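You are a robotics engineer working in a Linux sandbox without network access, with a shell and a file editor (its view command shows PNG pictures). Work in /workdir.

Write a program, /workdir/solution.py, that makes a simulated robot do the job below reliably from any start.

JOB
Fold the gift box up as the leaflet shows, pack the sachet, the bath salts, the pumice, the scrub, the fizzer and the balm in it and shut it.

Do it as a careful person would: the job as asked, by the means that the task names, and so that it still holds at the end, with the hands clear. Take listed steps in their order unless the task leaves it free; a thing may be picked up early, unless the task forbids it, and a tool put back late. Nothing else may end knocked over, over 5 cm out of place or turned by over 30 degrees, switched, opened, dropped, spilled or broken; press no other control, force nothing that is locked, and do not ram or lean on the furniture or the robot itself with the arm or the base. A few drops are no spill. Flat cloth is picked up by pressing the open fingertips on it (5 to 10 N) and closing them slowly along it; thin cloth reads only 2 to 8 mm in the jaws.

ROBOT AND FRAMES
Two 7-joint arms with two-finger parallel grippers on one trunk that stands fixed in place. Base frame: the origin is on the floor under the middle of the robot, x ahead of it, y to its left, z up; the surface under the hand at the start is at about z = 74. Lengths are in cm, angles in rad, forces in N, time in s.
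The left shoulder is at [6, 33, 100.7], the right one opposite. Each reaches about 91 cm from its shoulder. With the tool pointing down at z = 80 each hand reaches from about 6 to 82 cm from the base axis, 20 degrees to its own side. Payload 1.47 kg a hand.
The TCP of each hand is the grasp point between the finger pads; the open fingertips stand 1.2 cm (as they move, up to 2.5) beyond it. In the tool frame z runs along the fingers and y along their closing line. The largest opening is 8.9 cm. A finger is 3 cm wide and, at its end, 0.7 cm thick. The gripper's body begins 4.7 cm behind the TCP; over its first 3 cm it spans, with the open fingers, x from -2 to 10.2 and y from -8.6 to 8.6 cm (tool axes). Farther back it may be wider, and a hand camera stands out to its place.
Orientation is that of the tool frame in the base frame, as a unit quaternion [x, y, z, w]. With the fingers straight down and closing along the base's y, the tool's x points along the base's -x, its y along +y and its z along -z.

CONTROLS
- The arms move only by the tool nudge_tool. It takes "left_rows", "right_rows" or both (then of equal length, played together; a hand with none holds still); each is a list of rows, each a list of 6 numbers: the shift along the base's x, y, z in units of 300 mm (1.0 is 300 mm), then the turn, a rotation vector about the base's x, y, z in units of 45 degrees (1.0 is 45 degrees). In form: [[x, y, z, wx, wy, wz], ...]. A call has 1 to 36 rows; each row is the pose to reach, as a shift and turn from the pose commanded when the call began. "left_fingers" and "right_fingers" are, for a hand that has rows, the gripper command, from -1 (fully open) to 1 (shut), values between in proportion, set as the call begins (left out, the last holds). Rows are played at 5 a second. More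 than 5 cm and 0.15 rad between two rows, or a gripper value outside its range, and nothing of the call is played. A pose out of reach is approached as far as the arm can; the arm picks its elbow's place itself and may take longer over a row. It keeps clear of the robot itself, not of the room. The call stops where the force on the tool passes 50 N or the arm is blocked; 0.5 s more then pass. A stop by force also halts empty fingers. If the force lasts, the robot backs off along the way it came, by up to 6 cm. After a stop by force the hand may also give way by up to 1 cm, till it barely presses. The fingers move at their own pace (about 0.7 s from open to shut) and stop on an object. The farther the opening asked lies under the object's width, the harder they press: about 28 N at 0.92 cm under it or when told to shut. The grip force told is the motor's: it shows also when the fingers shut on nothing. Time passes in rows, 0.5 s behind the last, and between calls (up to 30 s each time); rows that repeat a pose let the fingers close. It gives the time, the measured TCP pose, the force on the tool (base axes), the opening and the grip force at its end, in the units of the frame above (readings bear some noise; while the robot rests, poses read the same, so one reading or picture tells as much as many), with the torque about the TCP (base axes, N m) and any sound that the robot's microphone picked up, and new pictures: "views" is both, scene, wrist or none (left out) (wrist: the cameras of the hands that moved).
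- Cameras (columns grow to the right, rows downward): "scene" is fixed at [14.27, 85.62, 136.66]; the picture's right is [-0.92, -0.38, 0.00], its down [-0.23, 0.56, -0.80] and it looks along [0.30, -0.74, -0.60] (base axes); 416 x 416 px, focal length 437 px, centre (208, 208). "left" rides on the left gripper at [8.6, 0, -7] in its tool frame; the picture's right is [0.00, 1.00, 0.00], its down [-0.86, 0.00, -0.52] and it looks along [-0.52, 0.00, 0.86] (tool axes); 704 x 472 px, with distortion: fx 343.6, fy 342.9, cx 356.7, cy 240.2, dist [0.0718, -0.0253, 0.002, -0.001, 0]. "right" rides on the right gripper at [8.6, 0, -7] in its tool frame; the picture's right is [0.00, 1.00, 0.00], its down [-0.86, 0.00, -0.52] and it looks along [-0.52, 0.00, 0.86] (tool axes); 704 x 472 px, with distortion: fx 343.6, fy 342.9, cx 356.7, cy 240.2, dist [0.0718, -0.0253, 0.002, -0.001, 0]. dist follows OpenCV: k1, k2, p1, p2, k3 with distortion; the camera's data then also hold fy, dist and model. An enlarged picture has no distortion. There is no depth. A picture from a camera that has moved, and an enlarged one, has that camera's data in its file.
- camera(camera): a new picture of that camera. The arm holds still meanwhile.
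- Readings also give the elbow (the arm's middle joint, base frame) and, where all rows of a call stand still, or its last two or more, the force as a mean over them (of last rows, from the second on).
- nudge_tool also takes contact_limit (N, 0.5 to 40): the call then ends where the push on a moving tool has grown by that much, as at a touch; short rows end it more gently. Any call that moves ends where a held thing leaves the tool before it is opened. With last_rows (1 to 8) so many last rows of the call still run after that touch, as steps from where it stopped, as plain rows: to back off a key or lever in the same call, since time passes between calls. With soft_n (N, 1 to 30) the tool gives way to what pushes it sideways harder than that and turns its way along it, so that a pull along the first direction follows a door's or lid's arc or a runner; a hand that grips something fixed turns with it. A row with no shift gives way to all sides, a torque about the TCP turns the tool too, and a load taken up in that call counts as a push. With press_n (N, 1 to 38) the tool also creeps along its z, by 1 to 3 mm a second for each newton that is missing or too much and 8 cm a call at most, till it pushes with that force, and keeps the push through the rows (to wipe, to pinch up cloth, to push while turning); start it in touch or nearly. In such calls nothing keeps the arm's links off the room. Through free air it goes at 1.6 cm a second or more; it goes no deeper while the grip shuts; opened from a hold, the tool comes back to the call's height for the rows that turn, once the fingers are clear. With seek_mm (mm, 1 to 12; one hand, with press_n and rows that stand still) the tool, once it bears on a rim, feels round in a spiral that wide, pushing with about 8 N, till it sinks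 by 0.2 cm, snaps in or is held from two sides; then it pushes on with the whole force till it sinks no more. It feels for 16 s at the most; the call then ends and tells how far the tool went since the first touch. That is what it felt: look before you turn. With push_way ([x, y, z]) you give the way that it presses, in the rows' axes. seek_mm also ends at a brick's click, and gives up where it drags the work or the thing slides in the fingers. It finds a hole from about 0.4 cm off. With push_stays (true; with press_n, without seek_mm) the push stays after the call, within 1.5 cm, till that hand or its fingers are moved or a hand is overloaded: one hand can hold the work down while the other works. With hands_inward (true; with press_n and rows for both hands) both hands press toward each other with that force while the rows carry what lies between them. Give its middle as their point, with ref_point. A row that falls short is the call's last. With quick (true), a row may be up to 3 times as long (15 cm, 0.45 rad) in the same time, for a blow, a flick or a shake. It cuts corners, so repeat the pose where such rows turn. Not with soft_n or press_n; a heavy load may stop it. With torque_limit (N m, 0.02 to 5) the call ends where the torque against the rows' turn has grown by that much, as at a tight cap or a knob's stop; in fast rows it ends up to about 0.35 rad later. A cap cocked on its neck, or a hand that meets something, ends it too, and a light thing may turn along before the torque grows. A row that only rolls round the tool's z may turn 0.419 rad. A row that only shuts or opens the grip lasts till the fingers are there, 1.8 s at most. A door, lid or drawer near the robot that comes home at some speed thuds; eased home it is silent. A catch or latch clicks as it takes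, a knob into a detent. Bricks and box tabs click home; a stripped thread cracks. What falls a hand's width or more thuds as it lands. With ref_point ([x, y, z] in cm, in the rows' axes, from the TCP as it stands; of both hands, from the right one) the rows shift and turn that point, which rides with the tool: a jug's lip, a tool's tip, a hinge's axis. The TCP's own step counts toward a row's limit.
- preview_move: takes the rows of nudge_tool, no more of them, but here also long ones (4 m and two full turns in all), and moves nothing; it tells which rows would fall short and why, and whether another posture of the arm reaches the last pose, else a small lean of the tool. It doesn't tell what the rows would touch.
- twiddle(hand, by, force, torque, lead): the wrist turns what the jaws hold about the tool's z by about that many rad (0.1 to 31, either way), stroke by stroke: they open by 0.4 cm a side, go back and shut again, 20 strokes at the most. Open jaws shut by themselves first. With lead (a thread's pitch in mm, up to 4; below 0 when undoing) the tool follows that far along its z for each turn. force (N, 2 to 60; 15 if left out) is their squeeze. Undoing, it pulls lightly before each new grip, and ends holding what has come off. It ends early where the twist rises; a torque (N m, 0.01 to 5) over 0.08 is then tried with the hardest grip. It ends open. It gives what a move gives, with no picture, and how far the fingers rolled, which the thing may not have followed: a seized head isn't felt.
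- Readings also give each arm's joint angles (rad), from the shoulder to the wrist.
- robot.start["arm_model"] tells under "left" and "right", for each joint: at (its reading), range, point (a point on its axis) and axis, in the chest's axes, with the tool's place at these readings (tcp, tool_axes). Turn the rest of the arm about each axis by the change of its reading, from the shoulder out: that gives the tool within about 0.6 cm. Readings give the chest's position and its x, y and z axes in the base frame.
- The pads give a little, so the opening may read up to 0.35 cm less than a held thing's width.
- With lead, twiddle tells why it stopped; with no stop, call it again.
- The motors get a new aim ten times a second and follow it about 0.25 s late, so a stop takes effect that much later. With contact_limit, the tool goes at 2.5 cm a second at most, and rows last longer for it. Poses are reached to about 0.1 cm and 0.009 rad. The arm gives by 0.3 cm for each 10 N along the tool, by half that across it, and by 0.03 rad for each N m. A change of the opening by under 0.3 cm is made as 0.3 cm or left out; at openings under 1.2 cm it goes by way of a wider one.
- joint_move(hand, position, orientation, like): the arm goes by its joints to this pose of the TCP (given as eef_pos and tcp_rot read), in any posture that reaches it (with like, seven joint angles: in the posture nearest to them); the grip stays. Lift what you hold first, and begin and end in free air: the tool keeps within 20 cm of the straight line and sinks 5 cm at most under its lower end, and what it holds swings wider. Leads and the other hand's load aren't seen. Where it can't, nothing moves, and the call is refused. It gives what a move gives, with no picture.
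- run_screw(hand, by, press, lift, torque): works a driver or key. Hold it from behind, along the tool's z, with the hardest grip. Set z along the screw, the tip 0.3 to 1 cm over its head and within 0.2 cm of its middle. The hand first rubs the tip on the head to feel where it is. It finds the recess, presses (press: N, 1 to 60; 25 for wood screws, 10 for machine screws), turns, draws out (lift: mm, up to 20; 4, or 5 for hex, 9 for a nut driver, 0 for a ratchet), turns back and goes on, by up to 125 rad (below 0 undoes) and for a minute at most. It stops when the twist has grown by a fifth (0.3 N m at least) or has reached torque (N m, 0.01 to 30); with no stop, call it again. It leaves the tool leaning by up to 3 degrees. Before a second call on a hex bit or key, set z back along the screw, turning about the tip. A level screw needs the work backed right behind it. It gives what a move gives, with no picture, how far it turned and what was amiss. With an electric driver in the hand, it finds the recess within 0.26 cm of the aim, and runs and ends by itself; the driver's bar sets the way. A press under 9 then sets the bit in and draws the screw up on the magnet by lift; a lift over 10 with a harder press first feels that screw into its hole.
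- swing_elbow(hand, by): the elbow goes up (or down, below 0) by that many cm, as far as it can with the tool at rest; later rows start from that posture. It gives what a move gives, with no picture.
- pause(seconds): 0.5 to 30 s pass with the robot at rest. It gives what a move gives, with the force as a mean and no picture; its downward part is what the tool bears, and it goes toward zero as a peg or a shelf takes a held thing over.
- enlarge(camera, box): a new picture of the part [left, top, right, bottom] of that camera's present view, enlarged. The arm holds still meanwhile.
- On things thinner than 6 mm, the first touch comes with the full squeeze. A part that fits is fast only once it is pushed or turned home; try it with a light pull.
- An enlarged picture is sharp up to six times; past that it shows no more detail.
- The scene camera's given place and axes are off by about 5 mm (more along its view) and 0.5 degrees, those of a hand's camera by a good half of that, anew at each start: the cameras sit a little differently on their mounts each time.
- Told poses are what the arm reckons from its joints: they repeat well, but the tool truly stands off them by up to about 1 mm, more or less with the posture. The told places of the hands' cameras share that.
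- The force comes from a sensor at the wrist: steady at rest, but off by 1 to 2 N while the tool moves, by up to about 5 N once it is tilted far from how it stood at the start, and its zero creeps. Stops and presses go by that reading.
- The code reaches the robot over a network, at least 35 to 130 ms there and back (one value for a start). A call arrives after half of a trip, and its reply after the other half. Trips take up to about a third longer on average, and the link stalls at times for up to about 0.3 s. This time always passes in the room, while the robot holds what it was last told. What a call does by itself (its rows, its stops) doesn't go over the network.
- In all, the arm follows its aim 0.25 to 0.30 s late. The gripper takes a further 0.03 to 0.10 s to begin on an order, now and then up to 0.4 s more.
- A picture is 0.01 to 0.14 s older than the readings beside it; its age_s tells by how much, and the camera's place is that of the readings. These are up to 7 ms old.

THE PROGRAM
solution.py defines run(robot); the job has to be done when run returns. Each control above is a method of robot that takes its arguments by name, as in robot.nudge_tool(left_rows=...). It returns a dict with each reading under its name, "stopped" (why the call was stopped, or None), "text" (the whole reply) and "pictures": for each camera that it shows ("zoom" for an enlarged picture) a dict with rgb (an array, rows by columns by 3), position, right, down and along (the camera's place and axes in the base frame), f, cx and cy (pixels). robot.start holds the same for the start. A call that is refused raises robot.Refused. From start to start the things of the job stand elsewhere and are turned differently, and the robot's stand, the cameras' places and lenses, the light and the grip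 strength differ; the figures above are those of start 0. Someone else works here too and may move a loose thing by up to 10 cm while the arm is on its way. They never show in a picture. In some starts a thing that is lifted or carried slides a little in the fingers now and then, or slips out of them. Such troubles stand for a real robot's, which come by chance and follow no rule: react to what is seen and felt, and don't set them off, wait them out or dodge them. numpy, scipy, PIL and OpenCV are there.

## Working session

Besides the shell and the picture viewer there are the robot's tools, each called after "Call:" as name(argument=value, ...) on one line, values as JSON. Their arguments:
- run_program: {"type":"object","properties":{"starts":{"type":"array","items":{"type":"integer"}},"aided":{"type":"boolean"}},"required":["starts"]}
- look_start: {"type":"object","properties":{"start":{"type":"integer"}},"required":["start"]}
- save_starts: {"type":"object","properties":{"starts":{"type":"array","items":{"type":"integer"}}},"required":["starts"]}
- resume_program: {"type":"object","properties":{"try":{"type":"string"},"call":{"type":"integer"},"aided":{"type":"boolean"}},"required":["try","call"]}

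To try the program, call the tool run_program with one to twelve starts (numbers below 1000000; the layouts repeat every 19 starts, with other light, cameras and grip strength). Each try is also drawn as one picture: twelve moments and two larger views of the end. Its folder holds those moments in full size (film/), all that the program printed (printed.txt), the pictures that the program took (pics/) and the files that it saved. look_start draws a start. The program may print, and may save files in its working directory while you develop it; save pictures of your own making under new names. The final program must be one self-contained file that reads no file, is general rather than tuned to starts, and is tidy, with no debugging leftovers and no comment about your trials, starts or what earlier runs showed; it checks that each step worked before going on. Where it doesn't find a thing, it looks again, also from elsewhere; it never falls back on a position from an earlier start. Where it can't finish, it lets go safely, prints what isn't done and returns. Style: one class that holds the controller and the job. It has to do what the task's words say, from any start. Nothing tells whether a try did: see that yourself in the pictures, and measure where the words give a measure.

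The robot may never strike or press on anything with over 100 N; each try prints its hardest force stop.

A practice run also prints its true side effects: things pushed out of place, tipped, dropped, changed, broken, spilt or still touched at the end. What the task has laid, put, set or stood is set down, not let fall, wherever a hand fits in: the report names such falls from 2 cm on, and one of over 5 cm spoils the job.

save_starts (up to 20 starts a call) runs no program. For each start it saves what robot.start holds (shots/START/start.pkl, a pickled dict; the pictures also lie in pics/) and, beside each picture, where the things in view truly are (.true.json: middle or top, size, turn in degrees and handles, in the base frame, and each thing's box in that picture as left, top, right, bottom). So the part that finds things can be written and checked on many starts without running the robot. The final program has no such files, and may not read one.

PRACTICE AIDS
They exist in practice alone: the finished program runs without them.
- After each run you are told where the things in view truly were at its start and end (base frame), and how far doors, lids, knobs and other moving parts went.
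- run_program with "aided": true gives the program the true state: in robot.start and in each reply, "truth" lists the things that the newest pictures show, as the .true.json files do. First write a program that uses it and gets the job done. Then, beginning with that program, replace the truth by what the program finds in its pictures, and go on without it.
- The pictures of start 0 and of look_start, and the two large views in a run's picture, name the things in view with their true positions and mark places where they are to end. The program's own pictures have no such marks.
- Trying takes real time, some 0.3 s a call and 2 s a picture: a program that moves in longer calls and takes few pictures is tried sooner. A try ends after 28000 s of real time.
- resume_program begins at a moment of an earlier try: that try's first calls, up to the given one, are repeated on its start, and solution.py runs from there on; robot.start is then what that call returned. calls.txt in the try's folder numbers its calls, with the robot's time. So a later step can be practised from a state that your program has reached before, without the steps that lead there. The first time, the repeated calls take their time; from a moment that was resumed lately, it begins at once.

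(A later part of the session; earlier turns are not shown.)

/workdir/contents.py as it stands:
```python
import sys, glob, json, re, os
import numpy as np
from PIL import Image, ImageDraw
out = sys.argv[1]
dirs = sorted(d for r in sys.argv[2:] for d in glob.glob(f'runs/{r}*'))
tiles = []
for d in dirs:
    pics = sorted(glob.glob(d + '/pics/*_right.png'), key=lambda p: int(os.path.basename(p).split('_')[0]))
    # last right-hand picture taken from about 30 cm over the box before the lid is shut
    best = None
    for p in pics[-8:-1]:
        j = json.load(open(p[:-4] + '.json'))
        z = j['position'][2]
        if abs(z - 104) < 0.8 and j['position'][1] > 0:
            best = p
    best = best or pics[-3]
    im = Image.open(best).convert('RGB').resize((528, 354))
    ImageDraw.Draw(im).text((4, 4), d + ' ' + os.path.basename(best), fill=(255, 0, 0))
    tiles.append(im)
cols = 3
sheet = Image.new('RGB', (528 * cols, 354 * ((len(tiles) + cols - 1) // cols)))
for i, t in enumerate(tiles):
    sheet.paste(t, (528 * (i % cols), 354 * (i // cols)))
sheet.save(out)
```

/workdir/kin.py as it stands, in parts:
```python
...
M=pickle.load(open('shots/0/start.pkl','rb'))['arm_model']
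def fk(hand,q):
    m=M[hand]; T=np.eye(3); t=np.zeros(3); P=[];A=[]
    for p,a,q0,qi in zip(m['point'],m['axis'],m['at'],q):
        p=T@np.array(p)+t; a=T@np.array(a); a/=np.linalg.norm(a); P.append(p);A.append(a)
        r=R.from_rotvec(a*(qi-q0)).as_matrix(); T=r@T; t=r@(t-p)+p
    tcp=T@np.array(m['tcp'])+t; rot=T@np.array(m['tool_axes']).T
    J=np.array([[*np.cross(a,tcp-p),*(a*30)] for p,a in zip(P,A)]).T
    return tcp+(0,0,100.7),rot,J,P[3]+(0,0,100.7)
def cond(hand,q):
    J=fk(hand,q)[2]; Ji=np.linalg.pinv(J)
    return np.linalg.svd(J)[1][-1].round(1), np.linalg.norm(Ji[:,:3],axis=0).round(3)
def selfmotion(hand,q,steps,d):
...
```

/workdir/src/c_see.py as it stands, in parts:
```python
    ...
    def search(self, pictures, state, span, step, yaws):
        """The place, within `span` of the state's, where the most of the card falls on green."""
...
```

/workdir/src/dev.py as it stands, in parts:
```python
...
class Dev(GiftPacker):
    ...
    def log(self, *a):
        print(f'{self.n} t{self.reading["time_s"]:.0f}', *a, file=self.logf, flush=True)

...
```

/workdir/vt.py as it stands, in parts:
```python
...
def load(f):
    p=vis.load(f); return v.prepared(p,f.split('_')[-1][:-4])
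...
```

```bash
cd /workdir && cat src/a_head.py src/f_job.py && cat kin.py
```

```text
"""Fold the gift box, pack the six toiletries into it and shut it.

Lengths are in cm and angles in degrees. The box frame has its origin on the table under the middle of the
base panel, x pointing away from the robot and y toward the lid. Every crease is folded past its final
angle and held, since card springs back, and every step is checked by fitting a model of the card to the
hand cameras' pictures.
"""
import contextlib
import math
from collections import namedtuple

import cv2
import numpy as np
from scipy.spatial.transform import Rotation

TABLE = 74.0
CARD = 0.3
SHOULDER = {'left': np.array([6.0, 33.0]), 'right': np.array([6.0, -33.0])}
HOME = np.array([40, -6, TABLE + 30])
OPEN = 8.89
PAD = 0.6
LENS = (8.6, 0, -7)
NEAR, FAR = -1, 1
SIDE = {NEAR: 'near', FAR: 'far'}


def vec(*values):
    return np.array(values, float)


def sin(angle):
    return math.sin(math.radians(angle))


def cos(angle):
    return math.cos(math.radians(angle))


def wrap(angle, period=360):
    return (angle + period / 2) % period - period / 2


def turn(axis, angle):
    return cv2.Rodrigues(vec(*axis) * math.radians(angle))[0]


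def yawed(angle):
    return turn((0, 0, 1), angle)


def spin_between(first, last):
    return Rotation.from_matrix(last[1] @ first[1].T).as_rotvec(degrees=True)


def between(first, last, count):
    """Evenly spaced poses (place, orientation) from one pose on to another."""
    return [(first[0] + (last[0] - first[0]) * t, turn(spin_between(first, last), t) @ first[1])
            for t in np.arange(1, count + 1) / count]


def tool(camera, lean=0, toward=0):
    """Fingers down with the hand camera at the azimuth `camera`, then the wrist leant `toward` an azimuth."""
    return turn((-sin(toward), cos(toward), 0), lean) @ yawed(camera) @ np.diag([1.0, -1, -1])


def downward(camera):
    """The orientation in which the hand camera, at this azimuth, looks straight down."""
    return tool(camera, 31, camera + 180)


def pointing(way, camera):
    """Fingers along `way`, with the hand camera as nearly toward `camera` as it can be."""
    z = vec(*way) / np.linalg.norm(way)
    y = np.cross(z, camera)
    y /= np.linalg.norm(y)
    return np.column_stack([np.cross(y, z), y, z])


def tips(opening=0.0):
    """The point between the fingertips, in the tool frame; they swing on arcs as the jaws close."""
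    return vec(0, 0, math.sqrt(5.5 ** 2 - (opening / 2 - 0.9) ** 2) - 3.0)


def fingertip(rot, side, opening=0.0, back=False):
    """The end of the pad, or of the back, of the finger that lies toward `side`."""
    return tips(opening) + (0, np.sign(rot[:, 1] @ side) * (opening / 2 + PAD * back), 0)


def girth(rot, way, opening=0.0):
    """How far the fingertips' corners stand out along a direction from the point between them."""
    return 1.6 * abs(rot[:, 0] @ way) + (PAD + opening / 2) * abs(rot[:, 1] @ way)


def blank_panels():
    """The flat blank: name -> (parent, point on the crease, direction away from it, convex outline)."""
    def band(y0, y1, half0, half1):
        return [(-half0, y0), (half0, y0), (half1, y1), (-half1, y1)]

    panels = {'base': (None, (0, 0), (0, 1), band(-8.15, 8.15, 9.65, 9.65)),
              'front wall': ('base', (0, -8.15), (0, -1), band(-8.15, -12.95, 9.85, 9.85)),
              'wall top': ('front wall', (0, -12.95), (0, -1), band(-12.95, -13.65, 9.6, 9.6)),
              'inner wall': ('wall top', (0, -13.65), (0, -1), band(-13.65, -18.35, 9.4, 9.1)),
              'back wall': ('base', (0, 8.15), (0, 1), band(8.15, 12.95, 9.7, 9.7)),
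              'lid': ('back wall', (0, 12.95), (0, 1), band(12.95, 28.3, 9.2, 9.2)),
              'flap': ('lid', (0, 28.3), (0, 1), band(28.3, 32.3, 8.6, 7.5))}
    for k, side in SIDE.items():
        wall = side + ' wall'
        panels[wall] = ('base', (9.65 * k, 0), (k, 0),
                        [(9.65 * k, -7.85), (14.47 * k, -7.85), (14.47 * k, 7.85), (9.65 * k, 7.85)])
        for end, e, tip in (('front', -1, 13.9), ('back', 1, 13.4)):
            ear = [(10, 7.85), (14.3, 7.85), (14.3, tip - 2), (13.3, tip), (10, tip)]
            panels[f'{side} {end} ear'] = (wall, (0, 7.8 * e), (0, e), [(x * k, y * e) for x, y in ear])
        wing = [(9.18 + d, 13.6 + 0.27 * d * d) for d in range(5)] + [(13.2, 26.2), (9.18, 27.7)]
        panels[side + ' wing'] = ('lid', (9.18 * k, 0), (k, 0), [(x * k, y) for x, y in wing])
    return panels


PANELS = blank_panels()
FOOTPRINT = (10, 16, 14, 20)
FRONT = ('front wall', 'wall top', 'inner wall')
LID = ('back wall', 'lid', 'flap')
Item = namedtuple('Item', 'length width tint slot')
Blob = namedtuple('Blob', 'place heading brightness on_edge', defaults=(0, False))
# The tint is (log red / green, log blue / green); the slot is the item's place in the box frame.
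ITEMS = {'sachet': Item(5.6, 3.8, (0.18, 0.4), (0.2, -2.5)),
         'bath salts': Item(5.8, 3.0, (-0.36, 0.2), (-0.3, 3.4)),
         'pumice': Item(4.2, 4.2, (-0.08, -0.03), (5.2, 3.1)),
         'scrub': Item(4.2, 4.2, (-0.08, -0.03), (-5.2, -2.4)),
         'fizzer': Item(3.8, 3.8, (0.48, 0.22), (5.4, -2.8)),
         'balm': Item(3.6, 3.6, (0.06, -0.85), (-5.5, 3.4))}
GRID = np.dstack([*np.mgrid[0:110, -60:90], np.full((110, 150), TABLE)])

    # The job

    def let_go(self):
        """Set down what is held, draw the hands back along their fingers and lift them clear."""
        for hand in sorted(SHOULDER, key=lambda hand: hand in self.busy):
            with contextlib.suppress(RuntimeError, self.robot.Refused):
                self.sync(hand)
                opening, grip = self.reading[hand + '_opening'], self.reading[hand + '_gripper_force']
                if hand == 'right' and self.load and grip > 2:
                    self.set_down()
                elif opening > 0.1 and grip > 8:
                    self.jaws(hand, min(opening + 1.5, OPEN))
                if self.force(hand)[2] < 8:
                    self.shift(hand, -4 * self.aim[hand][1][:, 2])
                self.lift_off(hand, 5)
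        self.load = None
        self.busy.clear()

    def ensure(self, what, done, action, *arguments, tries=5):
        """Repeat a step until it shows to have worked."""
        self.outcomes = []
        for _ in range(tries):
            if done():
                return
            try:
                action(*arguments)
            except (RuntimeError, self.robot.Refused) as trouble:
                print(f'{what}: {trouble}')
                self.let_go()
                with contextlib.suppress(RuntimeError, self.robot.Refused):
                    self.inspect([{}] + self.outcomes)
        if not done():
            raise RuntimeError(f'{what} has failed')

    def bent(self, name, angle):
        return lambda: self.box[name] > angle

    def prepare(self):
        self.survey()
        self.ensure('calibrating the hands', lambda: ('left', 0) in self.box, self.calibrate)

    def fold_sides(self):
        for k, room in ((NEAR, 16), (FAR, 10)):
            goal, wall = self.spot(room, 18, 22, 35), SIDE[k] + ' wall'
            if k == NEAR or self.box['x'] > 52:
                self.ensure('laying the blank square', lambda: not self.misplaced(goal), self.lay_blank, goal)
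            self.ensure('the ' + wall, self.bent(wall, 70), self.fold_wall, k)

    def fold_ears(self):
        for end, k in (('back', FAR), ('back', NEAR), ('front', NEAR), ('front', FAR)):
            ear = f'{SIDE[k]} {end} ear'
            self.ensure('the ' + ear, self.bent(ear, 68), self.fold_ear, k, end)
        for k, upright in ((FAR, 83.5), (NEAR, 86.5)):
            wall = SIDE[k] + ' wall'
            self.ensure(f'righting the {wall}', self.bent(wall, upright), self.seat_ear, k)

    def fold_front(self):
        self.ensure('the front wall', lambda: self.clicks >= 2 and self.box['front wall'] > 80, self.lock_front)

    def fold_back(self):
        self.bring_round(0)
        self.ensure('lifting the lid', self.lid_is_up, self.lift_lid)
        self.ensure('the back wall', self.bent('back wall', 27), self.steer_lid, (88, 20, -16), (37, 23, 3))

    def fold_lid(self):
        x, _ = self.spot(*FOOTPRINT)
        for k, yaw in ((FAR, np.clip(1.5 * (x - 36), 0, 32)), (NEAR, np.clip(x - 54, -12, 0))):
            wing = SIDE[k] + ' wing'
            self.bring_round(yaw)
            self.ensure('the ' + wing, self.bent(wing, 66), self.twist_wing, k)
            self.ensure('the ' + wing, self.bent(wing, 91), self.crease_wing, k)
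        self.bring_round(0)
        relaxed = self.box['back wall'] - 6, self.box['lid'], 55
        self.ensure('the flap', self.bent('flap', 42), self.steer_lid, (22, 10, 105), relaxed)
        self.release_front()

    def bring_round(self, yaw):
        goal = self.spot(*FOOTPRINT)
        self.ensure('moving the box within reach', lambda: not self.misplaced(goal, yaw), self.slide_box, goal, yaw)

    def pack_all(self):
        """Pack item by item, and again whatever a last look shows for sure to lie elsewhere."""
        self.ensure('finding the items', lambda: self.items, self.find_items, ITEMS)
        for _ in range(3):
            for name in ITEMS:
                self.ensure('packing the ' + name, lambda: self.packed(name), self.pack, name, tries=8)
            laid = dict(self.items)
            self.items.update({name: laid[name] for name in self.find_items(ITEMS)})
            if all(map(self.packed, ITEMS)):
                return
        raise RuntimeError('not everything stays in the box')

    def shut(self):
        self.ensure('shutting the lid', self.is_shut, self.shut_lid)

    def stages(self):
        return [('finding the blank', self.prepare), ('the side walls', self.fold_sides), ('the ears', self.fold_ears),
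                ('the front wall', self.fold_front), ('the back wall', self.fold_back),
                ('the wings and the flap', self.fold_lid), ('packing', self.pack_all), ('shutting the lid', self.shut)]

    def work(self):
        stages = self.stages()
        for index, (_, stage) in enumerate(stages):
            try:
                stage()
            except (RuntimeError, self.robot.Refused) as trouble:
                self.let_go()
                print(f'Stopped, since {trouble}. Not done:', ', '.join(what for what, _ in stages[index:]))
                return
        print('The box is folded, packed and shut.')
import pickle, numpy as np, cv2
from scipy.spatial.transform import Rotation as R
M=pickle.load(open('shots/0/start.pkl','rb'))['arm_model']
def fk(hand,q):
    m=M[hand]; T=np.eye(3); t=np.zeros(3); P=[];A=[]
    for p,a,q0,qi in zip(m['point'],m['axis'],m['at'],q):
        p=T@np.array(p)+t; a=T@np.array(a); a/=np.linalg.norm(a); P.append(p);A.append(a)
        r=R.from_rotvec(a*(qi-q0)).as_matrix(); T=r@T; t=r@(t-p)+p
    tcp=T@np.array(m['tcp'])+t; rot=T@np.array(m['tool_axes']).T
    J=np.array([[*np.cross(a,tcp-p),*(a*30)] for p,a in zip(P,A)]).T
    return tcp+(0,0,100.7),rot,J,P[3]+(0,0,100.7)
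def cond(hand,q):
    J=fk(hand,q)[2]; Ji=np.linalg.pinv(J)
    return np.linalg.svd(J)[1][-1].round(1), np.linalg.norm(Ji[:,:3],axis=0).round(3)
def selfmotion(hand,q,steps,d):
    q=np.array(q,float); p0,r0,_,_=fk(hand,q); n0=None; out=[]
    for i in range(steps):
        J=fk(hand,q)[2]; n=np.linalg.svd(J)[2][-1]
        n*=np.sign(n@n0) if n0 is not None else np.sign(n[2]*d)
        n0=n; q+=0.05*n
        for _ in range(3):
            p,r,J,e=fk(hand,q); q+=np.linalg.pinv(J)@np.r_[p0-p,30*R.from_matrix(r0@r.T).as_rotvec()]
        out.append(q.copy())
    return out
if __name__=='__main__':
    np.set_printoptions(precision=2,suppress=True,linewidth=200)
    for n,q in [('254',[-0.35,-0.09,0.97,2.9,0.19,0.26,2.01]),('254b',[-0.4,0,1,2.8,-.1,.3,2.2]),('swung',[-0.7,-0.19,1.42,2.87,0.56,0.31,1.75]),('258',[0,-.2,.8,3,.4,.3,2]),('242',[-.2,-.2,.9,2.9,.4,.3,1.9]),('230',[0,.3,.5,2.5,-.3,.4,2.5]),('257',[-1.2,-.6,1.8,2.6,1,.6,1.5])]:
        print(n,fk('left',q)[0],cond('left',q))
    q=[-0.35,-0.09,0.97,2.9,0.19,0.26,2.01]
    for d in (1,-1):
        for qq in selfmotion('left',q,90,d)[5::6]: print(d,qq,fk('left',qq)[3],cond('left',qq))
```

```bash
cd /workdir && cat src/dev.py build.py && grep -n "packing the pumice" -A 60 runs/096_start413/log.txt | cut -c1-260 | head -90
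```

```text
import pickle, time, traceback, base64, zlib, os
np.set_printoptions(precision=2, suppress=True, linewidth=200)
NAMES = {n: 'gift box ' + n.replace('near wall', 'left side').replace('far wall', 'right side').replace('near', 'left').replace('far', 'right').replace('wing', 'lid wing').replace('flap', 'lid flap') for n in PANELS if n != 'base'}
SHORT = {n: ''.join(w[0] for w in n.split()) + {'flap': 'l', 'near wing': 'g', 'far wing': 'g', 'front wall': 'r'}.get(n, '') for n in NAMES}


class Dev(GiftPacker):
    def __init__(self, robot):
        self.truth = {}; self.n = 0; self.logf = open('log.txt', 'w'); self.looks = 0
        for t in robot.start.get('truth') or []: self.truth[t['name']] = t
        super().__init__(robot)

    def log(self, *a):
        print(f'{self.n} t{self.reading["time_s"]:.0f}', *a, file=self.logf, flush=True)

    def call(self, control, **a):
        r = super().call(control, **a); self.n += 1
        for t in r.get('truth') or []: self.truth[t['name']] = t
        if r.get('stopped'): self.log('STOP', r['stopped'][:110])
        if r.get('heard'): self.log('HEARD', r['heard'])
        if control != 'camera':
            for h in SHOULDER:
                if h + '_rows' in a or a.get('hand') == h or (control == 'pause' and abs(self.force(h)).max() > 1.5):
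                    self.log('   .', sys._getframe(2).f_code.co_name, h[0], self.where(h), self.force(h).round(1), self.reading[h + '_opening'], f"g{self.reading[h + '_gripper_force']:.0f}", np.round(self.reading[h + '_joint angles'], 1), *([np.round(self.reading['right_elbow'][1])] if h == 'right' else []))
        return r

    trace = 0

    def move(self, hand, poses, opening=None, **k):
        if not self.trace or len(poses) < 4: return super().move(hand, poses, opening, **k)
        for i in range(0, len(poses), self.trace):
            super().move(hand, poses[i:i + self.trace], opening, **{**k, 'hold': 1}); o = 'left' if hand == 'right' else 'right'
            self.log('      other', *self.force(o).round(), self.angles(hand) if getattr(self, 'watch', 0) else '')

    def sync(self, hand):
        f = sys._getframe(1)
        if f.f_code.co_name == 'move' and not f.f_locals.get('stopped'): self.log('SHORT', hand, round(self.gap(hand), 2), self.reading[hand + '_joint angles'])
        super().sync(hand)

    def report(self, tag):
        g = self.truth.get('gift box'); b = self.box
        s = f"{tag} {b['x']:.2f} {b['y']:.2f} {b['yaw']:.1f}"
        if g: s += f" e({b['x'] - g['centre'][0]:.1f} {b['y'] - g['centre'][1]:.1f} {b['yaw'] - g['yaw']:.1f})"
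        for n, tn in NAMES.items():
            t = self.truth.get(tn, {}).get('now')
            if abs(b[n]) > 2 or abs(t or 0) > 2:
                s += f" {SHORT[n]}{b[n]:.0f}" + (f"/{t:.0f}" if t is not None and abs(t - b[n]) > 2 else '')
        self.log(s)

    def best_fit(self, pictures, starts, guesses):
        state, share = super().best_fit(pictures, starts, guesses)
        found, shown = self.support(pictures, state)
        keep, self.box = self.box, state
        self.report(f"look{self.looks} {''.join(p['camera'][0] for p in pictures)} {found}/{shown}"); self.box = keep
        pickle.dump(dict(starts=starts, after=state, guesses=guesses, truth=self.truth, reading={k: v for k, v in self.reading.items() if k != 'pictures'},
                         pictures=[{**{k: v for k, v in p.items() if k not in ('green', 'contrast', 'rgb')}} for p in pictures], n=self.n), open(f'look{self.looks:03d}.pkl', 'wb'))
        self.looks += 1
        return state, share

    def map_table(self, pictures):
        super().map_table(pictures); self.report(f'survey edge {self.table_edge}')
        cv2.imwrite('free.png', self.free[::-1, ::-1] * 255)

    def sight(self, picture, name, centre, span):
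        r = super().sight(picture, name, centre, span); t = self.truth.get(name)
        if r or span < 30: self.log('sight', name, r and self.items[name].place.round(1), r and round(float(self.items[name].brightness)), 'EDGE' if r and self.items[name].on_edge else '', *(['e', (self.items[name].place - t['centre'][:2]).round(1), round(wrap(self.items[name].heading - t['yaw'], 180)) * (ITEMS[name].length > 5)] if r and t else []))
        return r

    def plan_grip(self, name):
        r = super().plan_grip(name); self.log('grip', np.round(r)); return r

    def free_slot(self, *a):
        r = super().free_slot(*a); self.log('slot', np.round(r, 1)); return r

    def tuck_elbow(self):
        n = self.n; e = self.reading['right_elbow']; super().tuck_elbow()
        if self.n > n: self.log('SWING', e, self.reading['right_elbow'])

    def unwind(self, hand, *a):
        self.log('UNWIND', hand); super().unwind(hand, *a)

    def spot(self, *a):
        g = super().spot(*a); self.log('spot', g); return g

    def calibrate(self):
        sup=self.support
        def support(*a):
            r=sup(*a); self.log('cal', r[0], r[1]); return r
        self.support=support
        try: super().calibrate()
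        finally: del self.support
        self.report('calibrated'); self.log('bias', self.bias['left'][2].round(2), self.bias['right'][2].round(2)); self.log(vec(*[self.box[h, i] for h in SHOULDER for i in range(6)]))

    def ensure(self, what, *a, **k):
        self.log('==', what); pickle.dump(self.snapshot(), open(f'state{self.n:04d}.pkl', 'wb'))
        return super().ensure(what, *a, **k)

    def say(self, tag, h='right'):
        print(tag, self.where(h), self.force(h).round(1), self.reading[h + '_opening'], self.reading[h + '_gripper_force'], self.reading.get('heard') or '', end=' | ')
        self.call('camera', camera=h)
        print(' '.join(f"{SHORT[n]}{self.truth[NAMES[n]]['now']:.0f}" for n in getattr(self, 'watch', ()) if NAMES[n] in self.truth), np.round(self.truth['gift box']['centre'][:2], 2) if 'gift box' in self.truth else '')

    def angles(self, h):
        self.call('camera', camera=h); g = self.truth['gift box']
        return ' '.join(f"{SHORT[n]}{self.truth[NAMES[n]]['now']:.0f}" for n in self.watch if NAMES[n] in self.truth) + ' ' + str(self.local(vec(*g['centre']))[:2].round(1))

    def snapshot(self):
        return {k: {n: tuple(b) for n, b in self.items.items()} if k == 'items' else getattr(self, k) for k in ('box', 'busy', 'aim', 'free', 'table_edge', 'bias', 'strayed', 'n', 'truth', 'clicks', 'items') if hasattr(self, k)}


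import sys
def run(robot):
    job = Dev(robot)
    if RESUME: job.__dict__.update(pickle.loads(zlib.decompress(base64.b64decode(RESUME))))
    job.__dict__.setdefault('table_edge', 0)
    job.items = {n: Blob(*b) for n, b in job.items.items()}
    try:
        if exp: exp(job)
        for _, stage in job.stages()[FIRST:LAST]:
            stage()
        print('done', job.n, job.reading['time_s'])
    except Exception:
        tb = traceback.extract_tb(sys.exc_info()[2]); m = ' > '.join(f.name for f in tb) + ' ' + repr(sys.exc_info()[1])[:200]; print(m); job.log(m)
import sys,base64,zlib,glob,os
# build.py [first last [run state]]
a=sys.argv[1:]
parts=[open(f).read() for f in sorted(glob.glob('src/[a-f]_*.py'))]
first=int(a[0]) if a else 0; last=int(a[1]) if len(a)>1 else 99
res=''
if len(a)>2:
    d=glob.glob(f'runs/{int(a[2]):03d}_*')[0] if '_' not in a[2] else 'runs/'+a[2]
    res=base64.b64encode(zlib.compress(open(f'{d}/state{int(a[3]):04d}.pkl','rb').read())).decode()
open('solution.py','w').write(''.join(parts)+open('src/dev.py').read()+(open(os.environ['X']).read() if 'X' in os.environ else 'exp=None\n')+f'FIRST,LAST={first},{last}\nRESUME={res!r}\n')
compile(open('solution.py').read(),'s','exec')
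609:536 t845 == packing the pumice
610-536 t845 grip [88.  0. 30.]
611-537 t846    . move r [-0.35  3.41 12.67] [-0.4  1.  -1. ] 3.93 g0 [-1.5 -1.2  1.8  1.1  1.2  1.6  0.7] -5.0
612-538 t847    . move r [ -2.89 -15.26  12.29] [-0.4  0.7 -1. ] 6.6 g0 [-0.8 -1.   1.5  2.2  1.2  1.2 -0.3] -12.0
613-539 t849    . move r [ -5.49 -33.86  12.09] [-0.5  0.8 -1.1] 6.6 g0 [-0.4 -1.   1.   2.8  1.3  1.2 -1.3] -19.0
614-540 t851    . move r [ -8.43 -52.64  11.89] [-1.2  1.1 -1.7] 6.6 g0 [-0.7 -0.7  0.4  2.9  0.7  1.3 -2.4] -21.0
615-541 t852    . tuck_elbow r [ -8.37 -52.55  11.9 ] [-1.1  0.7 -1.4] 6.6 g0 [-1.5 -1.2  1.   2.8  1.1  1.9 -2.8] -6.0
616-541 t852 SWING [-4.4, -20.91, 125.89] [8.12, -6.4, 114.01]
617-542 t853    . move r [ -8.34 -52.58  11.62] [-1.1  0.6 -1.3] 6.6 g0 [-1.5 -1.2  1.   2.8  1.1  1.9 -2.8] -7.0
618-543 t854    . move r [ -8.34 -52.59  11.63] [-1.1  0.6 -1.3] 6.6 g0 [-1.5 -1.2  1.   2.8  1.1  1.9 -2.8] -7.0
619-544 t854 sight pumice [ 28.6 -29.7] 186  e [0.3 0. ] 0
620-545 t856    . move r [ -8.34 -52.47   4.74] [-1.   0.8 -1.5] 6.6 g0 [-0.9 -0.5  0.6  3.   0.9  1.  -2.6] -23.0
621-546 t858    . move r [ -8.34 -52.47   1.76] [-1.   0.5 -1.4] 6.6 g0 [-0.9 -0.3  0.7  3.   1.   0.9 -2.6] -27.0
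622-547 t860    . move r [ -8.34 -52.47   1.77] [-0.9  0.6 -1.2] 4.0 g17 [-0.9 -0.3  0.7  3.   1.   0.9 -2.6] -27.0
623-548 t862    . move r [ -8.27 -52.46   5.05] [-0.9  0.4 -1.8] 4.0 g17 [-0.9 -0.5  0.6  3.   0.9  1.1 -2.6] -23.0
624-549 t864    . tuck_elbow r [ -8.28 -52.44   5.05] [-1.1  0.3 -1.7] 4.0 g18 [ 0.6 -0.8 -1.2  3.  -0.4  0.8 -1.6] -48.0
625-549 t864 SWING [1.61, -22.79, 128.3] [-8.3, -48.1, 121.99]
626-550 t866 STOP stopped in row 7 (right hand): the arm was blocked; the commanded pose is now the measured one
627-550 t866    . move r [ -5.74 -40.97   5.05] [-0.4  0.3 -1.2] 4.0 g18 [ 1.  -0.6 -1.2  3.2 -0.9  0.1 -0.4] -48.0
628-551 t868    . move l [ 0.03 22.09 34.46] [-0.6 -1.  -0.6] 2.99 g0 [ 0.6 -1.  -0.6  2.3 -0.5  1.5  0.1]
629-552 t869    . let_go l [-0.02 22.12 38.51] [-0.7 -1.  -0.4] 2.99 g0 [ 0.6 -0.9 -0.6  2.2 -0.5  1.5  0.1]
630-553 t870    . move l [ 0.04 22.06 39.39] [-0.6 -0.9 -0.7] 2.99 g0 [ 0.6 -0.9 -0.6  2.1 -0.5  1.6  0.1]
631-554 t871 STOP stopped in row 1 (right hand): the arm was blocked (forearm on something outside); the commanded pose is now t
632-554 t871    . move r [ -5.55 -41.33   4.76] [-1.1  0.7 -1.8] 4.0 g18 [ 1.  -0.6 -1.2  3.2 -0.9  0.1 -0.4] -48.0
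633-555 t872    . move l [-0.01 22.08 39.39] [-0.6 -1.  -0.7] 2.99 g0 [ 0.6 -0.9 -0.6  2.1 -0.5  1.6  0.1]
634-556 t873    . move l [ 1.08 21.97 30.55] [-0.6 -1.1 -1.1] 2.99 g0 [ 0.6 -1.  -0.6  2.4 -0.6  1.3  0.2]
635-557 t874    . move l [ 1.07 21.97 30.6 ] [-0.6 -1.1 -0.6] 2.99 g0 [ 0.6 -1.  -0.6  2.4 -0.6  1.3  0.2]
636-558 t875    . move r [ -5.5  -41.26  11.9 ] [-0.9  0.5 -1.5] 4.0 g17 [ 0.9 -1.1 -0.9  3.1 -0.7  0.6 -0.3] -55.0
637-559 t878 STOP stopped in row 9 (right hand): the arm was blocked; the commanded pose is now the measured one
638-559 t878    . move r [ -3.55 -38.38  27.89] [-0.9  0.7 -1.1] 4.0 g18 [ 1.1 -1.1 -0.5  2.7 -0.3  1.  -0.3] -55.0
639-560 t879    . move r [ -3.55 -38.4   27.89] [-0.9  0.6 -1.5] 4.0 g17 [ 1.1 -1.1 -0.5  2.7 -0.3  1.  -0.3] -55.0
640-561 t881 STOP stopped in row 4 (right hand): the arm was blocked; the commanded pose is now the measured one
641-561 t881    . move r [ -2.33 -36.83  27.88] [-0.8  0.6 -1.7] 4.0 g17 [ 1.  -1.  -0.5  2.7 -0.2  0.9 -0.3] -53.0
642-562 t882    . move l [ 0.1  21.91 34.42] [-0.6 -1.1 -0.7] 2.99 g0 [ 0.6 -1.  -0.6  2.3 -0.5  1.4  0.1]
643-563 t884    . let_go l [ 0.07 21.95 38.44] [-0.7 -1.  -0.5] 2.99 g0 [ 0.6 -0.9 -0.6  2.2 -0.5  1.5  0.1]
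644-564 t885    . move l [ 0.06 21.97 39.47] [-0.7 -1.1 -0.7] 2.99 g0 [ 0.6 -0.9 -0.6  2.1 -0.5  1.6  0.1]
645-565 t886 HEARD thud
646-565 t886    . move r [ -2.33 -36.84  27.9 ] [-0.8  0.7 -1.3] 5.49 g0 [ 1.  -1.  -0.5  2.7 -0.2  0.9 -0.3] -53.0
647-566 t888    . move r [ -3.29 -38.53  31.37] [-0.7  0.7 -1.4] 5.49 g0 [ 1.  -1.  -0.4  2.6 -0.2  1.1 -0.3] -53.0
648-567 t889    . let_go r [ -3.23 -38.44  35.37] [-0.7  0.7 -1. ] 5.49 g0 [ 1.  -1.  -0.4  2.5 -0.2  1.2 -0.3] -53.0
649-568 t890    . move r [ -3.25 -38.49  36.43] [-0.7  0.6 -1.3] 5.49 g0 [ 1.  -1.  -0.4  2.4 -0.2  1.2 -0.3] -53.0
650-569 t891    . move l [ 0.07 21.97 39.46] [-0.6 -1.  -0.6] 2.99 g0 [ 0.6 -0.9 -0.6  2.1 -0.5  1.6  0.1]
651-570 t892    . move l [ 1.13 22.02 30.68] [-0.8 -0.9 -0.4] 2.99 g0 [ 0.6 -1.  -0.6  2.4 -0.6  1.4  0.2]
652-571 t893    . move l [ 1.17 21.97 30.71] [-0.6 -1.1 -0.5] 2.99 g0 [ 0.6 -1.  -0.6  2.4 -0.6  1.3  0.2]
653-572 t894    . move r [ -3.25 -38.49  36.42] [-0.8  0.7 -1.3] 5.49 g0 [ 1.  -1.  -0.4  2.4 -0.2  1.2 -0.3] -53.0
654-573 t896    . move r [  3.66 -27.82  27.89] [-0.8  0.6 -1.3] 5.49 g0 [ 1.2 -0.6 -0.6  2.4 -0.1  0.7 -0.3] -45.0
655-573 t896 UNWIND right
656-574 t899    . unwind r [  3.13 -28.81  27.6 ] [-0.2  1.  -0.7] 5.49 g0 [-0.9 -0.7  1.2  2.   0.6  1.5  0.2] -18.0
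657-574 t899 SWING [-3.8, -52.7, 120.8] [-0.9, -17.51, 125.08]
658-575 t901    . move r [  6.41 -18.7   18.61] [-0.5  1.1 -0.8] 5.49 g0 [-1.2 -0.6  1.6  1.9  0.8  1.2  0.2] -14.0
659-576 t902    . move r [  6.39 -18.69  18.6 ] [-0.5  0.7 -1. ] 5.49 g0 [-1.2 -0.6  1.6  1.9  0.8  1.2  0.2] -14.0
660-578 t902 look44 lr 419/438 36.96 22.94 0.0 e(0.1 0.0 0.0) fwr90 wt85/80 iw95/99 bw27 l24 fl52/55 nw91 nfe84/90 nbe86 nwg101 fw88 ffe84/90 fbe86 fwg101
661-579 t903    . move r [  6.33 -18.79  18.61] [-0.5  0.7 -1. ] 5.49 g0 [-1.2 -0.6  1.6  1.9  0.8  1.2  0.2] -14.0
662-580 t904    . move r [  2.39 -28.66  24.52] [-0.5  0.8 -1. ] 8.89 g0 [-0.6 -0.7  1.   2.2  0.7  1.2 -0. ] -19.0
663-581 t906    . move r [ -1.58 -38.4   30.51] [-0.3  1.  -0.9] 8.89 g0 [-0.4 -1.   0.6  2.4  0.6  1.3 -0.3] -21.0
664-582 t907    . move r [ -1.57 -38.42  30.55] [-0.4  0.8 -0.9] 8.89 g0 [-0.4 -1.   0.6  2.4  0.6  1.4 -0.3] -21.0
665-583 t907 sight pumice [35.5 -0.6] 222  e [ 0.1 -0.1] 0
666-584 t908    . move r [ -1.57 -38.43  30.54] [-0.4  0.8 -0.8] 8.89 g0 [-0.4 -1.   0.6  2.4  0.6  1.4 -0.3] -21.0
667-585 t909    . move r [ 10.47 -39.81  23.78] [ 0.   0.8 -1. ] 8.89 g0 [-0.6 -0.7  0.9  2.5  0.8  0.8 -0.4] -20.0
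668-586 t910    . tuck_elbow r [ 10.45 -39.88  23.72] [-0.5  0.7 -0.8] 8.89 g0 [-0.9 -1.   1.   2.4  1.1  1.1 -0.7] -11.0
669-586 t910 SWING [-5.31, -20.39, 125.21] [-5.08, -11.31, 117.79]
```

```bash
cd /workdir && cat > t10.py <<'E'
from kin import *
np.set_printoptions(precision=2,suppress=True,linewidth=200)
print(np.array(M['right']['range']))
print(np.array(M['right']['point']))
q=[-0.9,-0.5,0.6,3.,0.9,1.1,-2.6]
print(fk('right',q)[0],fk('right',q)[3])
for d in (1,-1):
    for qq in selfmotion('right',q,70,d)[2::5]: print(d,qq,fk('right',qq)[3],cond('right',qq))
E
python3 t10.py; sed -n 540,552p runs/096_start413/calls.txt | cut -c1-200; grep -n "def spot" -A 22 src/*.py; grep -h "grip \[" runs/09[0-6]_*/log.txt | wc -l
```

```text
[[-3.05  3.05]
 [-2.02  2.06]
 [-3.05  3.05]
 [-0.05  3.16]
 [-3.05  3.05]
 [-1.66  3.11]
 [-3.05  3.05]]
[[  6.   -33.     0.  ]
 [  6.   -33.     0.  ]
 [ -4.37  -8.62  12.51]
 [ -0.98  -9.21  16.48]
 [ 24.6  -29.89  28.77]
 [ 24.6  -29.89  28.77]
 [ 29.9  -35.33  19.07]]
[ 25.67 -30.44  80.16] [  1.96 -23.13 128.49]
1 [-0.99 -0.53  0.7   2.99  0.94  1.14 -2.63] [  2.59 -21.67 128.02] (np.float64(8.7), array([0.06, 0.06, 0.09]))
1 [-1.13 -0.6   0.85  2.98  1.01  1.22 -2.68] [  3.79 -18.99 126.87] (np.float64(8.1), array([0.07, 0.07, 0.09]))
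1 [-1.26 -0.69  0.98  2.97  1.07  1.33 -2.74] [  5.17 -16.   125.12] (np.float64(7.7), array([0.07, 0.07, 0.09]))
1 [-1.37 -0.81  1.1   2.96  1.14  1.45 -2.79] [  6.73 -12.85 122.61] (np.float64(7.8), array([0.06, 0.07, 0.09]))
1 [-1.46 -0.95  1.19  2.95  1.2   1.59 -2.84] [  8.39  -9.86 119.28] (np.float64(8.1), array([0.06, 0.08, 0.08]))
1 [-1.53 -1.11  1.25  2.94  1.26  1.74 -2.89] [ 10.06  -7.33 115.23] (np.float64(8.7), array([0.05, 0.08, 0.07]))
1 [-1.59 -1.27  1.3   2.93  1.31  1.9  -2.93] [ 11.65  -5.51 110.62] (np.float64(9.1), array([0.04, 0.08, 0.07]))
1 [-1.64 -1.44  1.34  2.92  1.36  2.06 -2.97] [ 13.09  -4.51 105.65] (np.float64(9.3), array([0.04, 0.08, 0.07]))
1 [-1.68 -1.61  1.36  2.91  1.41  2.23 -3.  ] [ 14.34  -4.42 100.49] (np.float64(9.1), array([0.04, 0.08, 0.07]))
1 [-1.72 -1.79  1.38  2.91  1.45  2.39 -3.03] [15.37 -5.26 95.34] (np.float64(8.4), array([0.04, 0.09, 0.08]))
1 [-1.76 -1.96  1.39  2.9   1.49  2.56 -3.05] [16.14 -6.98 90.38] (np.float64(7.4), array([0.04, 0.09, 0.09]))
1 [-1.79 -2.14  1.39  2.9   1.54  2.73 -3.07] [16.64 -9.54 85.78] (np.float64(6.1), array([0.05, 0.1 , 0.12]))
1 [-1.84 -2.31  1.38  2.9   1.6   2.9  -3.07] [ 16.83 -12.8   81.7 ] (np.float64(4.5), array([0.07, 0.12, 0.17]))
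1 [-1.88 -2.47  1.37  2.91  1.69  3.05 -3.03] [ 16.67 -16.4   78.41] (np.float64(3.1), array([0.09, 0.15, 0.25]))
-1 [-0.81 -0.48  0.5   3.01  0.86  1.06 -2.57] [  1.37 -24.49 128.85] (np.float64(9.4), array([0.06, 0.06, 0.08]))
-1 [-0.65 -0.45  0.33  3.01  0.8   1.01 -2.52] [  0.47 -26.59 129.24] (np.float64(9.9), array([0.06, 0.06, 0.08]))
-1 [-0.5  -0.44  0.16  3.02  0.73  0.96 -2.47] [ -0.37 -28.55 129.44] (np.float64(9.9), array([0.06, 0.06, 0.08]))
-1 [-0.35 -0.44 -0.01  3.03  0.66  0.92 -2.41] [ -1.19 -30.44 129.48] (np.float64(9.5), array([0.06, 0.06, 0.09]))
-1 [-0.2  -0.45 -0.18  3.04  0.58  0.88 -2.36] [ -2.02 -32.33 129.36] (np.float64(8.8), array([0.07, 0.06, 0.09]))
-1 [-0.06 -0.47 -0.35  3.05  0.48  0.85 -2.29] [ -2.89 -34.26 129.09] (np.float64(8.1), array([0.08, 0.06, 0.09]))
-1 [ 0.07 -0.5  -0.51  3.06  0.38  0.82 -2.22] [ -3.8  -36.26 128.62] (np.float64(7.4), array([0.08, 0.05, 0.1 ]))
-1 [ 0.18 -0.54 -0.67  3.06  0.26  0.79 -2.13] [ -4.77 -38.32 127.94] (np.float64(7.0), array([0.09, 0.05, 0.1 ]))
-1 [ 0.28 -0.59 -0.82  3.07  0.12  0.78 -2.04] [ -5.79 -40.41 127.01] (np.float64(6.8), array([0.1 , 0.05, 0.1 ]))
-1 [ 0.37 -0.65 -0.96  3.07 -0.03  0.78 -1.93] [ -6.85 -42.51 125.82] (np.float64(6.8), array([0.1 , 0.05, 0.1 ]))
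-1 [ 0.43 -0.72 -1.08  3.06 -0.19  0.79 -1.83] [ -7.94 -44.6  124.31] (np.float64(7.0), array([0.1 , 0.05, 0.1 ]))
-1 [ 0.49 -0.8  -1.2   3.06 -0.35  0.81 -1.72] [ -9.08 -46.67 122.42] (np.float64(7.4), array([0.09, 0.04, 0.1 ]))
-1 [ 0.54 -0.9  -1.31  3.05 -0.51  0.86 -1.6 ] [-10.27 -48.72 120.05] (np.float64(7.8), array([0.09, 0.04, 0.1 ]))
-1 [ 0.58 -1.01 -1.4   3.03 -0.66  0.92 -1.49] [-11.49 -50.67 117.08] (np.float64(8.3), array([0.09, 0.04, 0.09]))
540 850.7 s nudge_tool
541 852.2 s swing_elbow
542 853.2 s nudge_tool
543 854.2 s nudge_tool
544 854.2 s camera
545 856.3 s nudge_tool
546 858.5 s nudge_tool
547 860.5 s nudge_tool
548 861.9 s nudge_tool
549 864.3 s swing_elbow
550 866.4 s nudge_tool
551 867.6 s nudge_tool
552 869.2 s nudge_tool
src/d_fold.py:80:    def spot(self, near, far, front, back):
src/d_fold.py-81-        """Where the box, with this much room on each side, lies on bare table and both arms work best."""
src/d_fold.py-82-        taken = cv2.boxFilter(np.float32(1 - self.free), -1, (front + back + 1, near + far + 1),
src/d_fold.py-83-                              anchor=(front, near), normalize=False)
src/d_fold.py-84-        places = GRID[..., :2]
src/d_fold.py-85-        stretch = np.linalg.norm(places - SHOULDER['right'], axis=2) - 64
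src/d_fold.py-86-        cost = taken + 0.5 * np.linalg.norm(places - (43, 20), axis=2) + stretch.clip(0)
src/d_fold.py-87-        return places.reshape(-1, 2)[cost.argmin()]
src/d_fold.py-88-
src/d_fold.py-89-    def survey(self):
src/d_fold.py-90-        """Find the blank and the bare table round it; where it doesn't show, look from other places."""
src/d_fold.py-91-        pictures = [self.prepared(picture, camera) for camera, picture in self.robot.start['pictures'].items()]
src/d_fold.py-92-        self.locate_blank(pictures)
src/d_fold.py-93-        self.unwind('left', self.viewing(2, 16, 50, downward(0)))
src/d_fold.py-94-        self.swing_in_right()
src/d_fold.py-95-        for _ in range(3):
src/d_fold.py-96-            before, pictures = (self.box['x'], self.box['y']), [self.shoot('right')]
src/d_fold.py-97-            for *view, opening in ((2, 16, 50, downward(0), OPEN), (6, 0, 50, downward(-20), 0),
src/d_fold.py-98-                                   (max(-15, 40 - self.box['x']), 6, 48, downward(0), 0),
src/d_fold.py-99-                                   (6, 12, 50, tool(30, 25, 210), OPEN)):
src/d_fold.py-100-                self.move('left', [self.viewing(*view)], opening)
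src/d_fold.py-101-                pictures.append(self.shoot('left'))
src/d_fold.py-102-            if self.locate_blank(pictures) and math.dist(before, (self.box['x'], self.box['y'])) < 5:
--
src/dev.py:84:    def spot(self, *a):
src/dev.py-85-        g = super().spot(*a); self.log('spot', g); return g
src/dev.py-86-
src/dev.py-87-    def calibrate(self):
src/dev.py-88-        sup=self.support
src/dev.py-89-        def support(*a):
src/dev.py-90-            r=sup(*a); self.log('cal', r[0], r[1]); return r
src/dev.py-91-        self.support=support
src/dev.py-92-        try: super().calibrate()
src/dev.py-93-        finally: del self.support
src/dev.py-94-        self.report('calibrated'); self.log('bias', self.bias['left'][2].round(2), self.bias['right'][2].round(2)); self.log(vec(*[self.box[h, i] for h in SHOULDER for i in range(6)]))
src/dev.py-95-
src/dev.py-96-    def ensure(self, what, *a, **k):
src/dev.py-97-        self.log('==', what); pickle.dump(self.snapshot(), open(f'state{self.n:04d}.pkl', 'wb'))
src/dev.py-98-        return super().ensure(what, *a, **k)
src/dev.py-99-
src/dev.py-100-    def say(self, tag, h='right'):
src/dev.py-101-        print(tag, self.where(h), self.force(h).round(1), self.reading[h + '_opening'], self.reading[h + '_gripper_force'], self.reading.get('heard') or '', end=' | ')
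src/dev.py-102-        self.call('camera', camera=h)
src/dev.py-103-        print(' '.join(f"{SHORT[n]}{self.truth[NAMES[n]]['now']:.0f}" for n in getattr(self, 'watch', ()) if NAMES[n] in self.truth), np.round(self.truth['gift box']['centre'][:2], 2) if 'gift box' in self.truth else '')
src/dev.py-104-
src/dev.py-105-    def angles(self, h):
src/dev.py-106-        self.call('camera', camera=h); g = self.truth['gift box']
63
```

```bash
cd /workdir && cat > t11.py <<'E'
import json,glob,numpy as np
for s in range(19):
    T={}
    for f in glob.glob(f'shots/{s}/pics/*.true.json'):
        d=json.load(open(f))
        for t in (d if isinstance(d,list) else d.get('things',d.get('truth',[]))): T[t['name']]=t
    o=[]
    for n in ['sachet','bath salts','pumice','scrub','fizzer','balm']:
        if n in T:
            c=np.array(T[n].get('centre',T[n].get('top')))[:2]; o.append(f"{n[:3]}({c[0]:.0f},{c[1]:.0f}) {np.linalg.norm(c-(6,-33)):.0f}")
    print(s,' '.join(o))
E
python3 t11.py; python3 contents.py c095.png 095
```

```text
0 sac(53,-30) 47 bat(34,-25) 29 pum(46,-24) 41 scr(39,-19) 36 fiz(48,-36) 42 bal(41,-31) 35
1 sac(59,-13) 56 bat(78,-14) 74 pum(66,-18) 62 scr(74,-22) 69 fiz(63,-6) 63 bal(70,-10) 68
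2 sac(64,-25) 58 bat(45,-18) 42 pum(58,-18) 54 scr(51,-12) 50 fiz(58,-31) 52 bal(51,-25) 46
3 sac(56,-4) 57 bat(57,-24) 52 pum(52,-13) 51 scr(49,-21) 45 fiz(64,-7) 63 bal(61,-16) 57
4 sac(56,-14) 53 bat(44,-30) 39 pum(48,-18) 45 scr(40,-22) 36 fiz(60,-21) 55 bal(52,-25) 47
5 sac(58,-28) 52 bat(47,-12) 46 pum(57,-19) 53 scr(55,-10) 54 fiz(49,-29) 43 bal(48,-20) 44
6 sac(46,-18) 43 bat(65,-13) 62 pum(55,-20) 50 scr(63,-21) 59 fiz(48,-10) 48 bal(56,-11) 55
7 sac(46,-23) 42 bat(56,-40) 51 pum(47,-32) 41 scr(48,-40) 42 fiz(55,-22) 50 bal(56,-31) 50
8 sac(68,-25) 63 bat(63,-6) 63 pum(70,-16) 66 scr(72,-8) 70 fiz(60,-23) 54 bal(61,-14) 58
9 sac(52,-19) 48 bat(70,-14) 67 pum(60,-21) 56 scr(69,-22) 64 fiz(53,-11) 52 bal(62,-12) 59
10 sac(59,-27) 53 bat(42,-18) 39 pum(54,-20) 50 scr(49,-13) 47 fiz(52,-32) 46 bal(47,-25) 42
11 sac(57,-16) 54 bat(39,-23) 34 pum(48,-15) 46 scr(40,-14) 38 fiz(56,-25) 51 bal(47,-24) 42
12 sac(30,-24) 26 bat(50,-21) 45 pum(38,-27) 33 scr(47,-30) 41 fiz(33,-15) 32 bal(41,-18) 38
13 sac(58,-7) 58 bat(63,-26) 57 pum(56,-16) 53 scr(54,-24) 49 fiz(66,-9) 65 bal(65,-18) 61
14 sac(27,-21) 24 bat(39,-36) 33 pum(28,-30) 23 scr(30,-38) 25 fiz(35,-19) 32 bal(37,-28) 31
15 sac(44,-18) 41 bat(63,-19) 59 pum(52,-22) 47 scr(60,-26) 54 fiz(48,-11) 47 bal(56,-15) 53
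16 sac(58,-6) 59 bat(68,-23) 62 pum(59,-14) 56 scr(59,-23) 54 fiz(67,-5) 67 bal(67,-14) 64
17 sac(35,-20) 31 bat(46,-37) 40 pum(36,-29) 30 scr(37,-38) 32 fiz(43,-19) 40 bal(45,-28) 39
18 sac(62,-12) 59 bat(44,-21) 40 pum(53,-12) 51 scr(44,-12) 43 fiz(62,-21) 57 bal(53,-21) 49
```

View /workdir/c095.png

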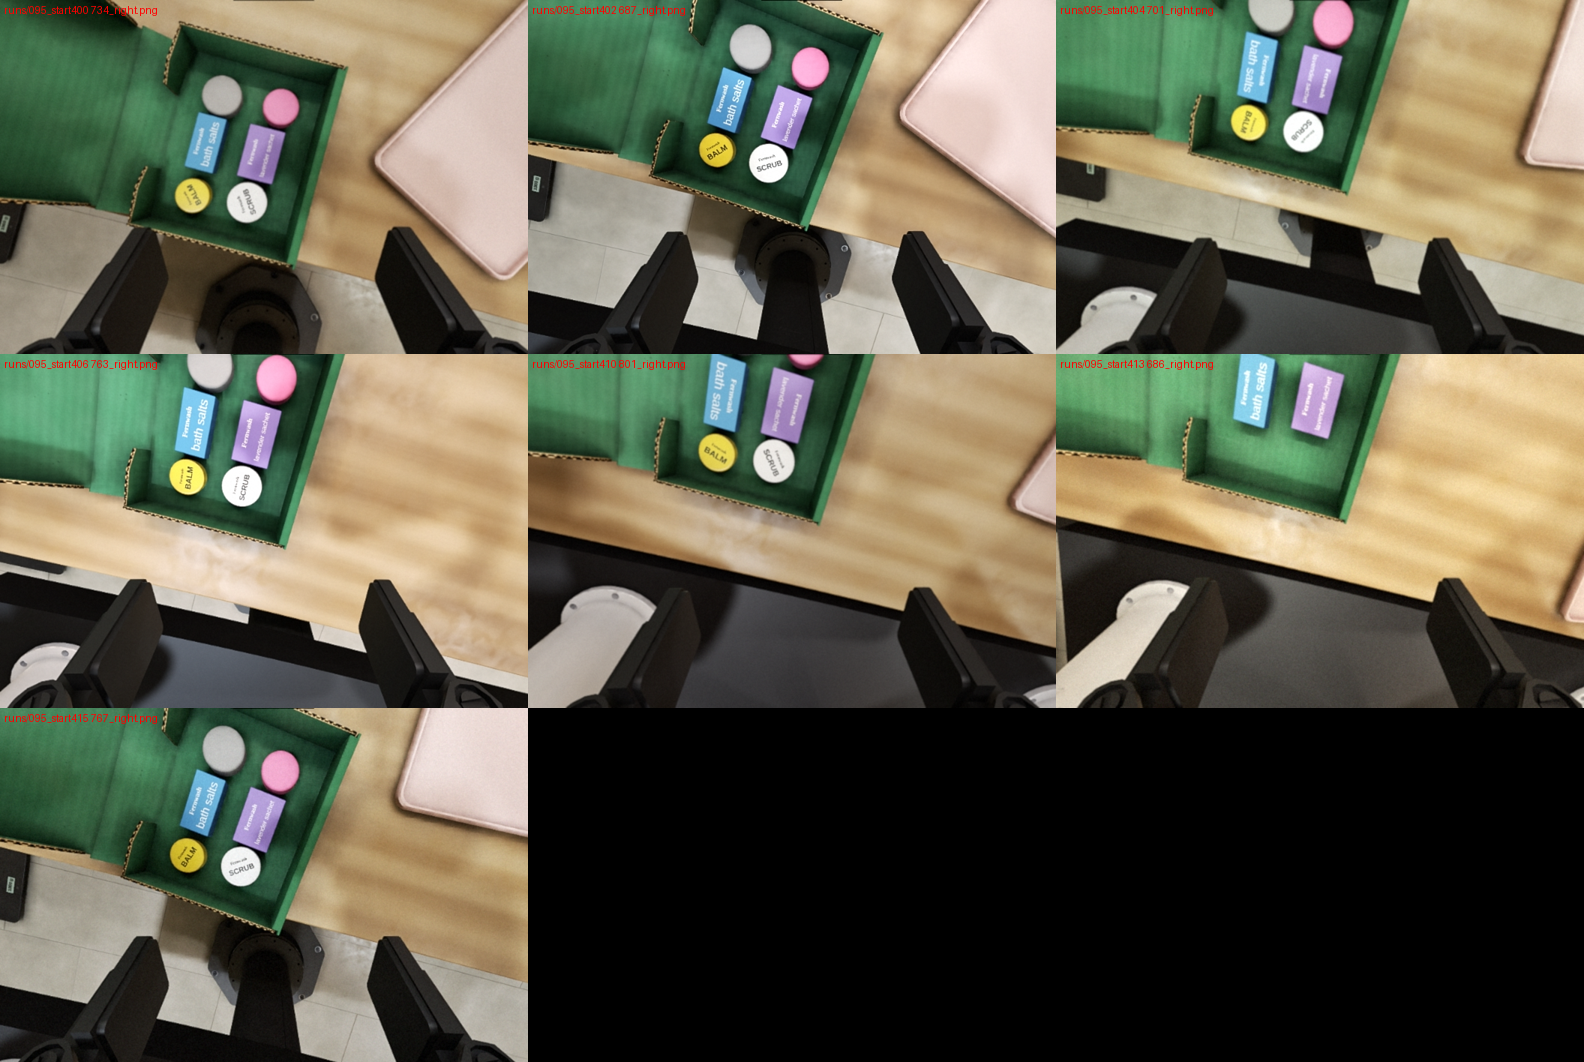

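```bash
cd /workdir && cat > t12.py <<'E'
import glob,re,numpy as np
rows=[]
for f in sorted(glob.glob('runs/0[6-9]*_start*/log.txt')):
    L=open(f).read().split('\n'); last=None
    for i,l in enumerate(L):
        if ' SWING ' in l and 'tuck_elbow r' in L[i-1]:
            a,b=[np.array(eval(x)) for x in re.findall(r'\[[^\]]*\]',l)]
            pre=[x for x in L[max(0,i-8):i-1] if re.search(r'\. \w+ r ',x)]
            if not pre: continue
            q=np.array(re.findall(r'\[([^\]]*)\]',pre[-1])[-1].split(),float)
            rows.append((f,q,a,b,L[i-1]))
print(len(rows))
for f,q,a,b,l in rows:
    if b[1]<a[1]-3 and b[2]<a[2]: print('FLIP',f[5:18],q,a,b)
print(np.histogram([q[3] for f,q,a,b,l in rows],[0,1,2,2.4,2.6,2.7,2.8,2.9,3.0,3.3]))
for f,q,a,b,l in rows:
    if q[3]>2.75: print(f[5:18],q,a,b)
E
python3 t12.py | head -50
```

```text
Traceback (most recent call last):
  File "/workdir/t12.py", line 7, in <module>
    a,b=[np.array(eval(x)) for x in re.findall(r'\[[^\]]*\]',l)]
    ^^^
ValueError: not enough values to unpack (expected 2, got 1)
```

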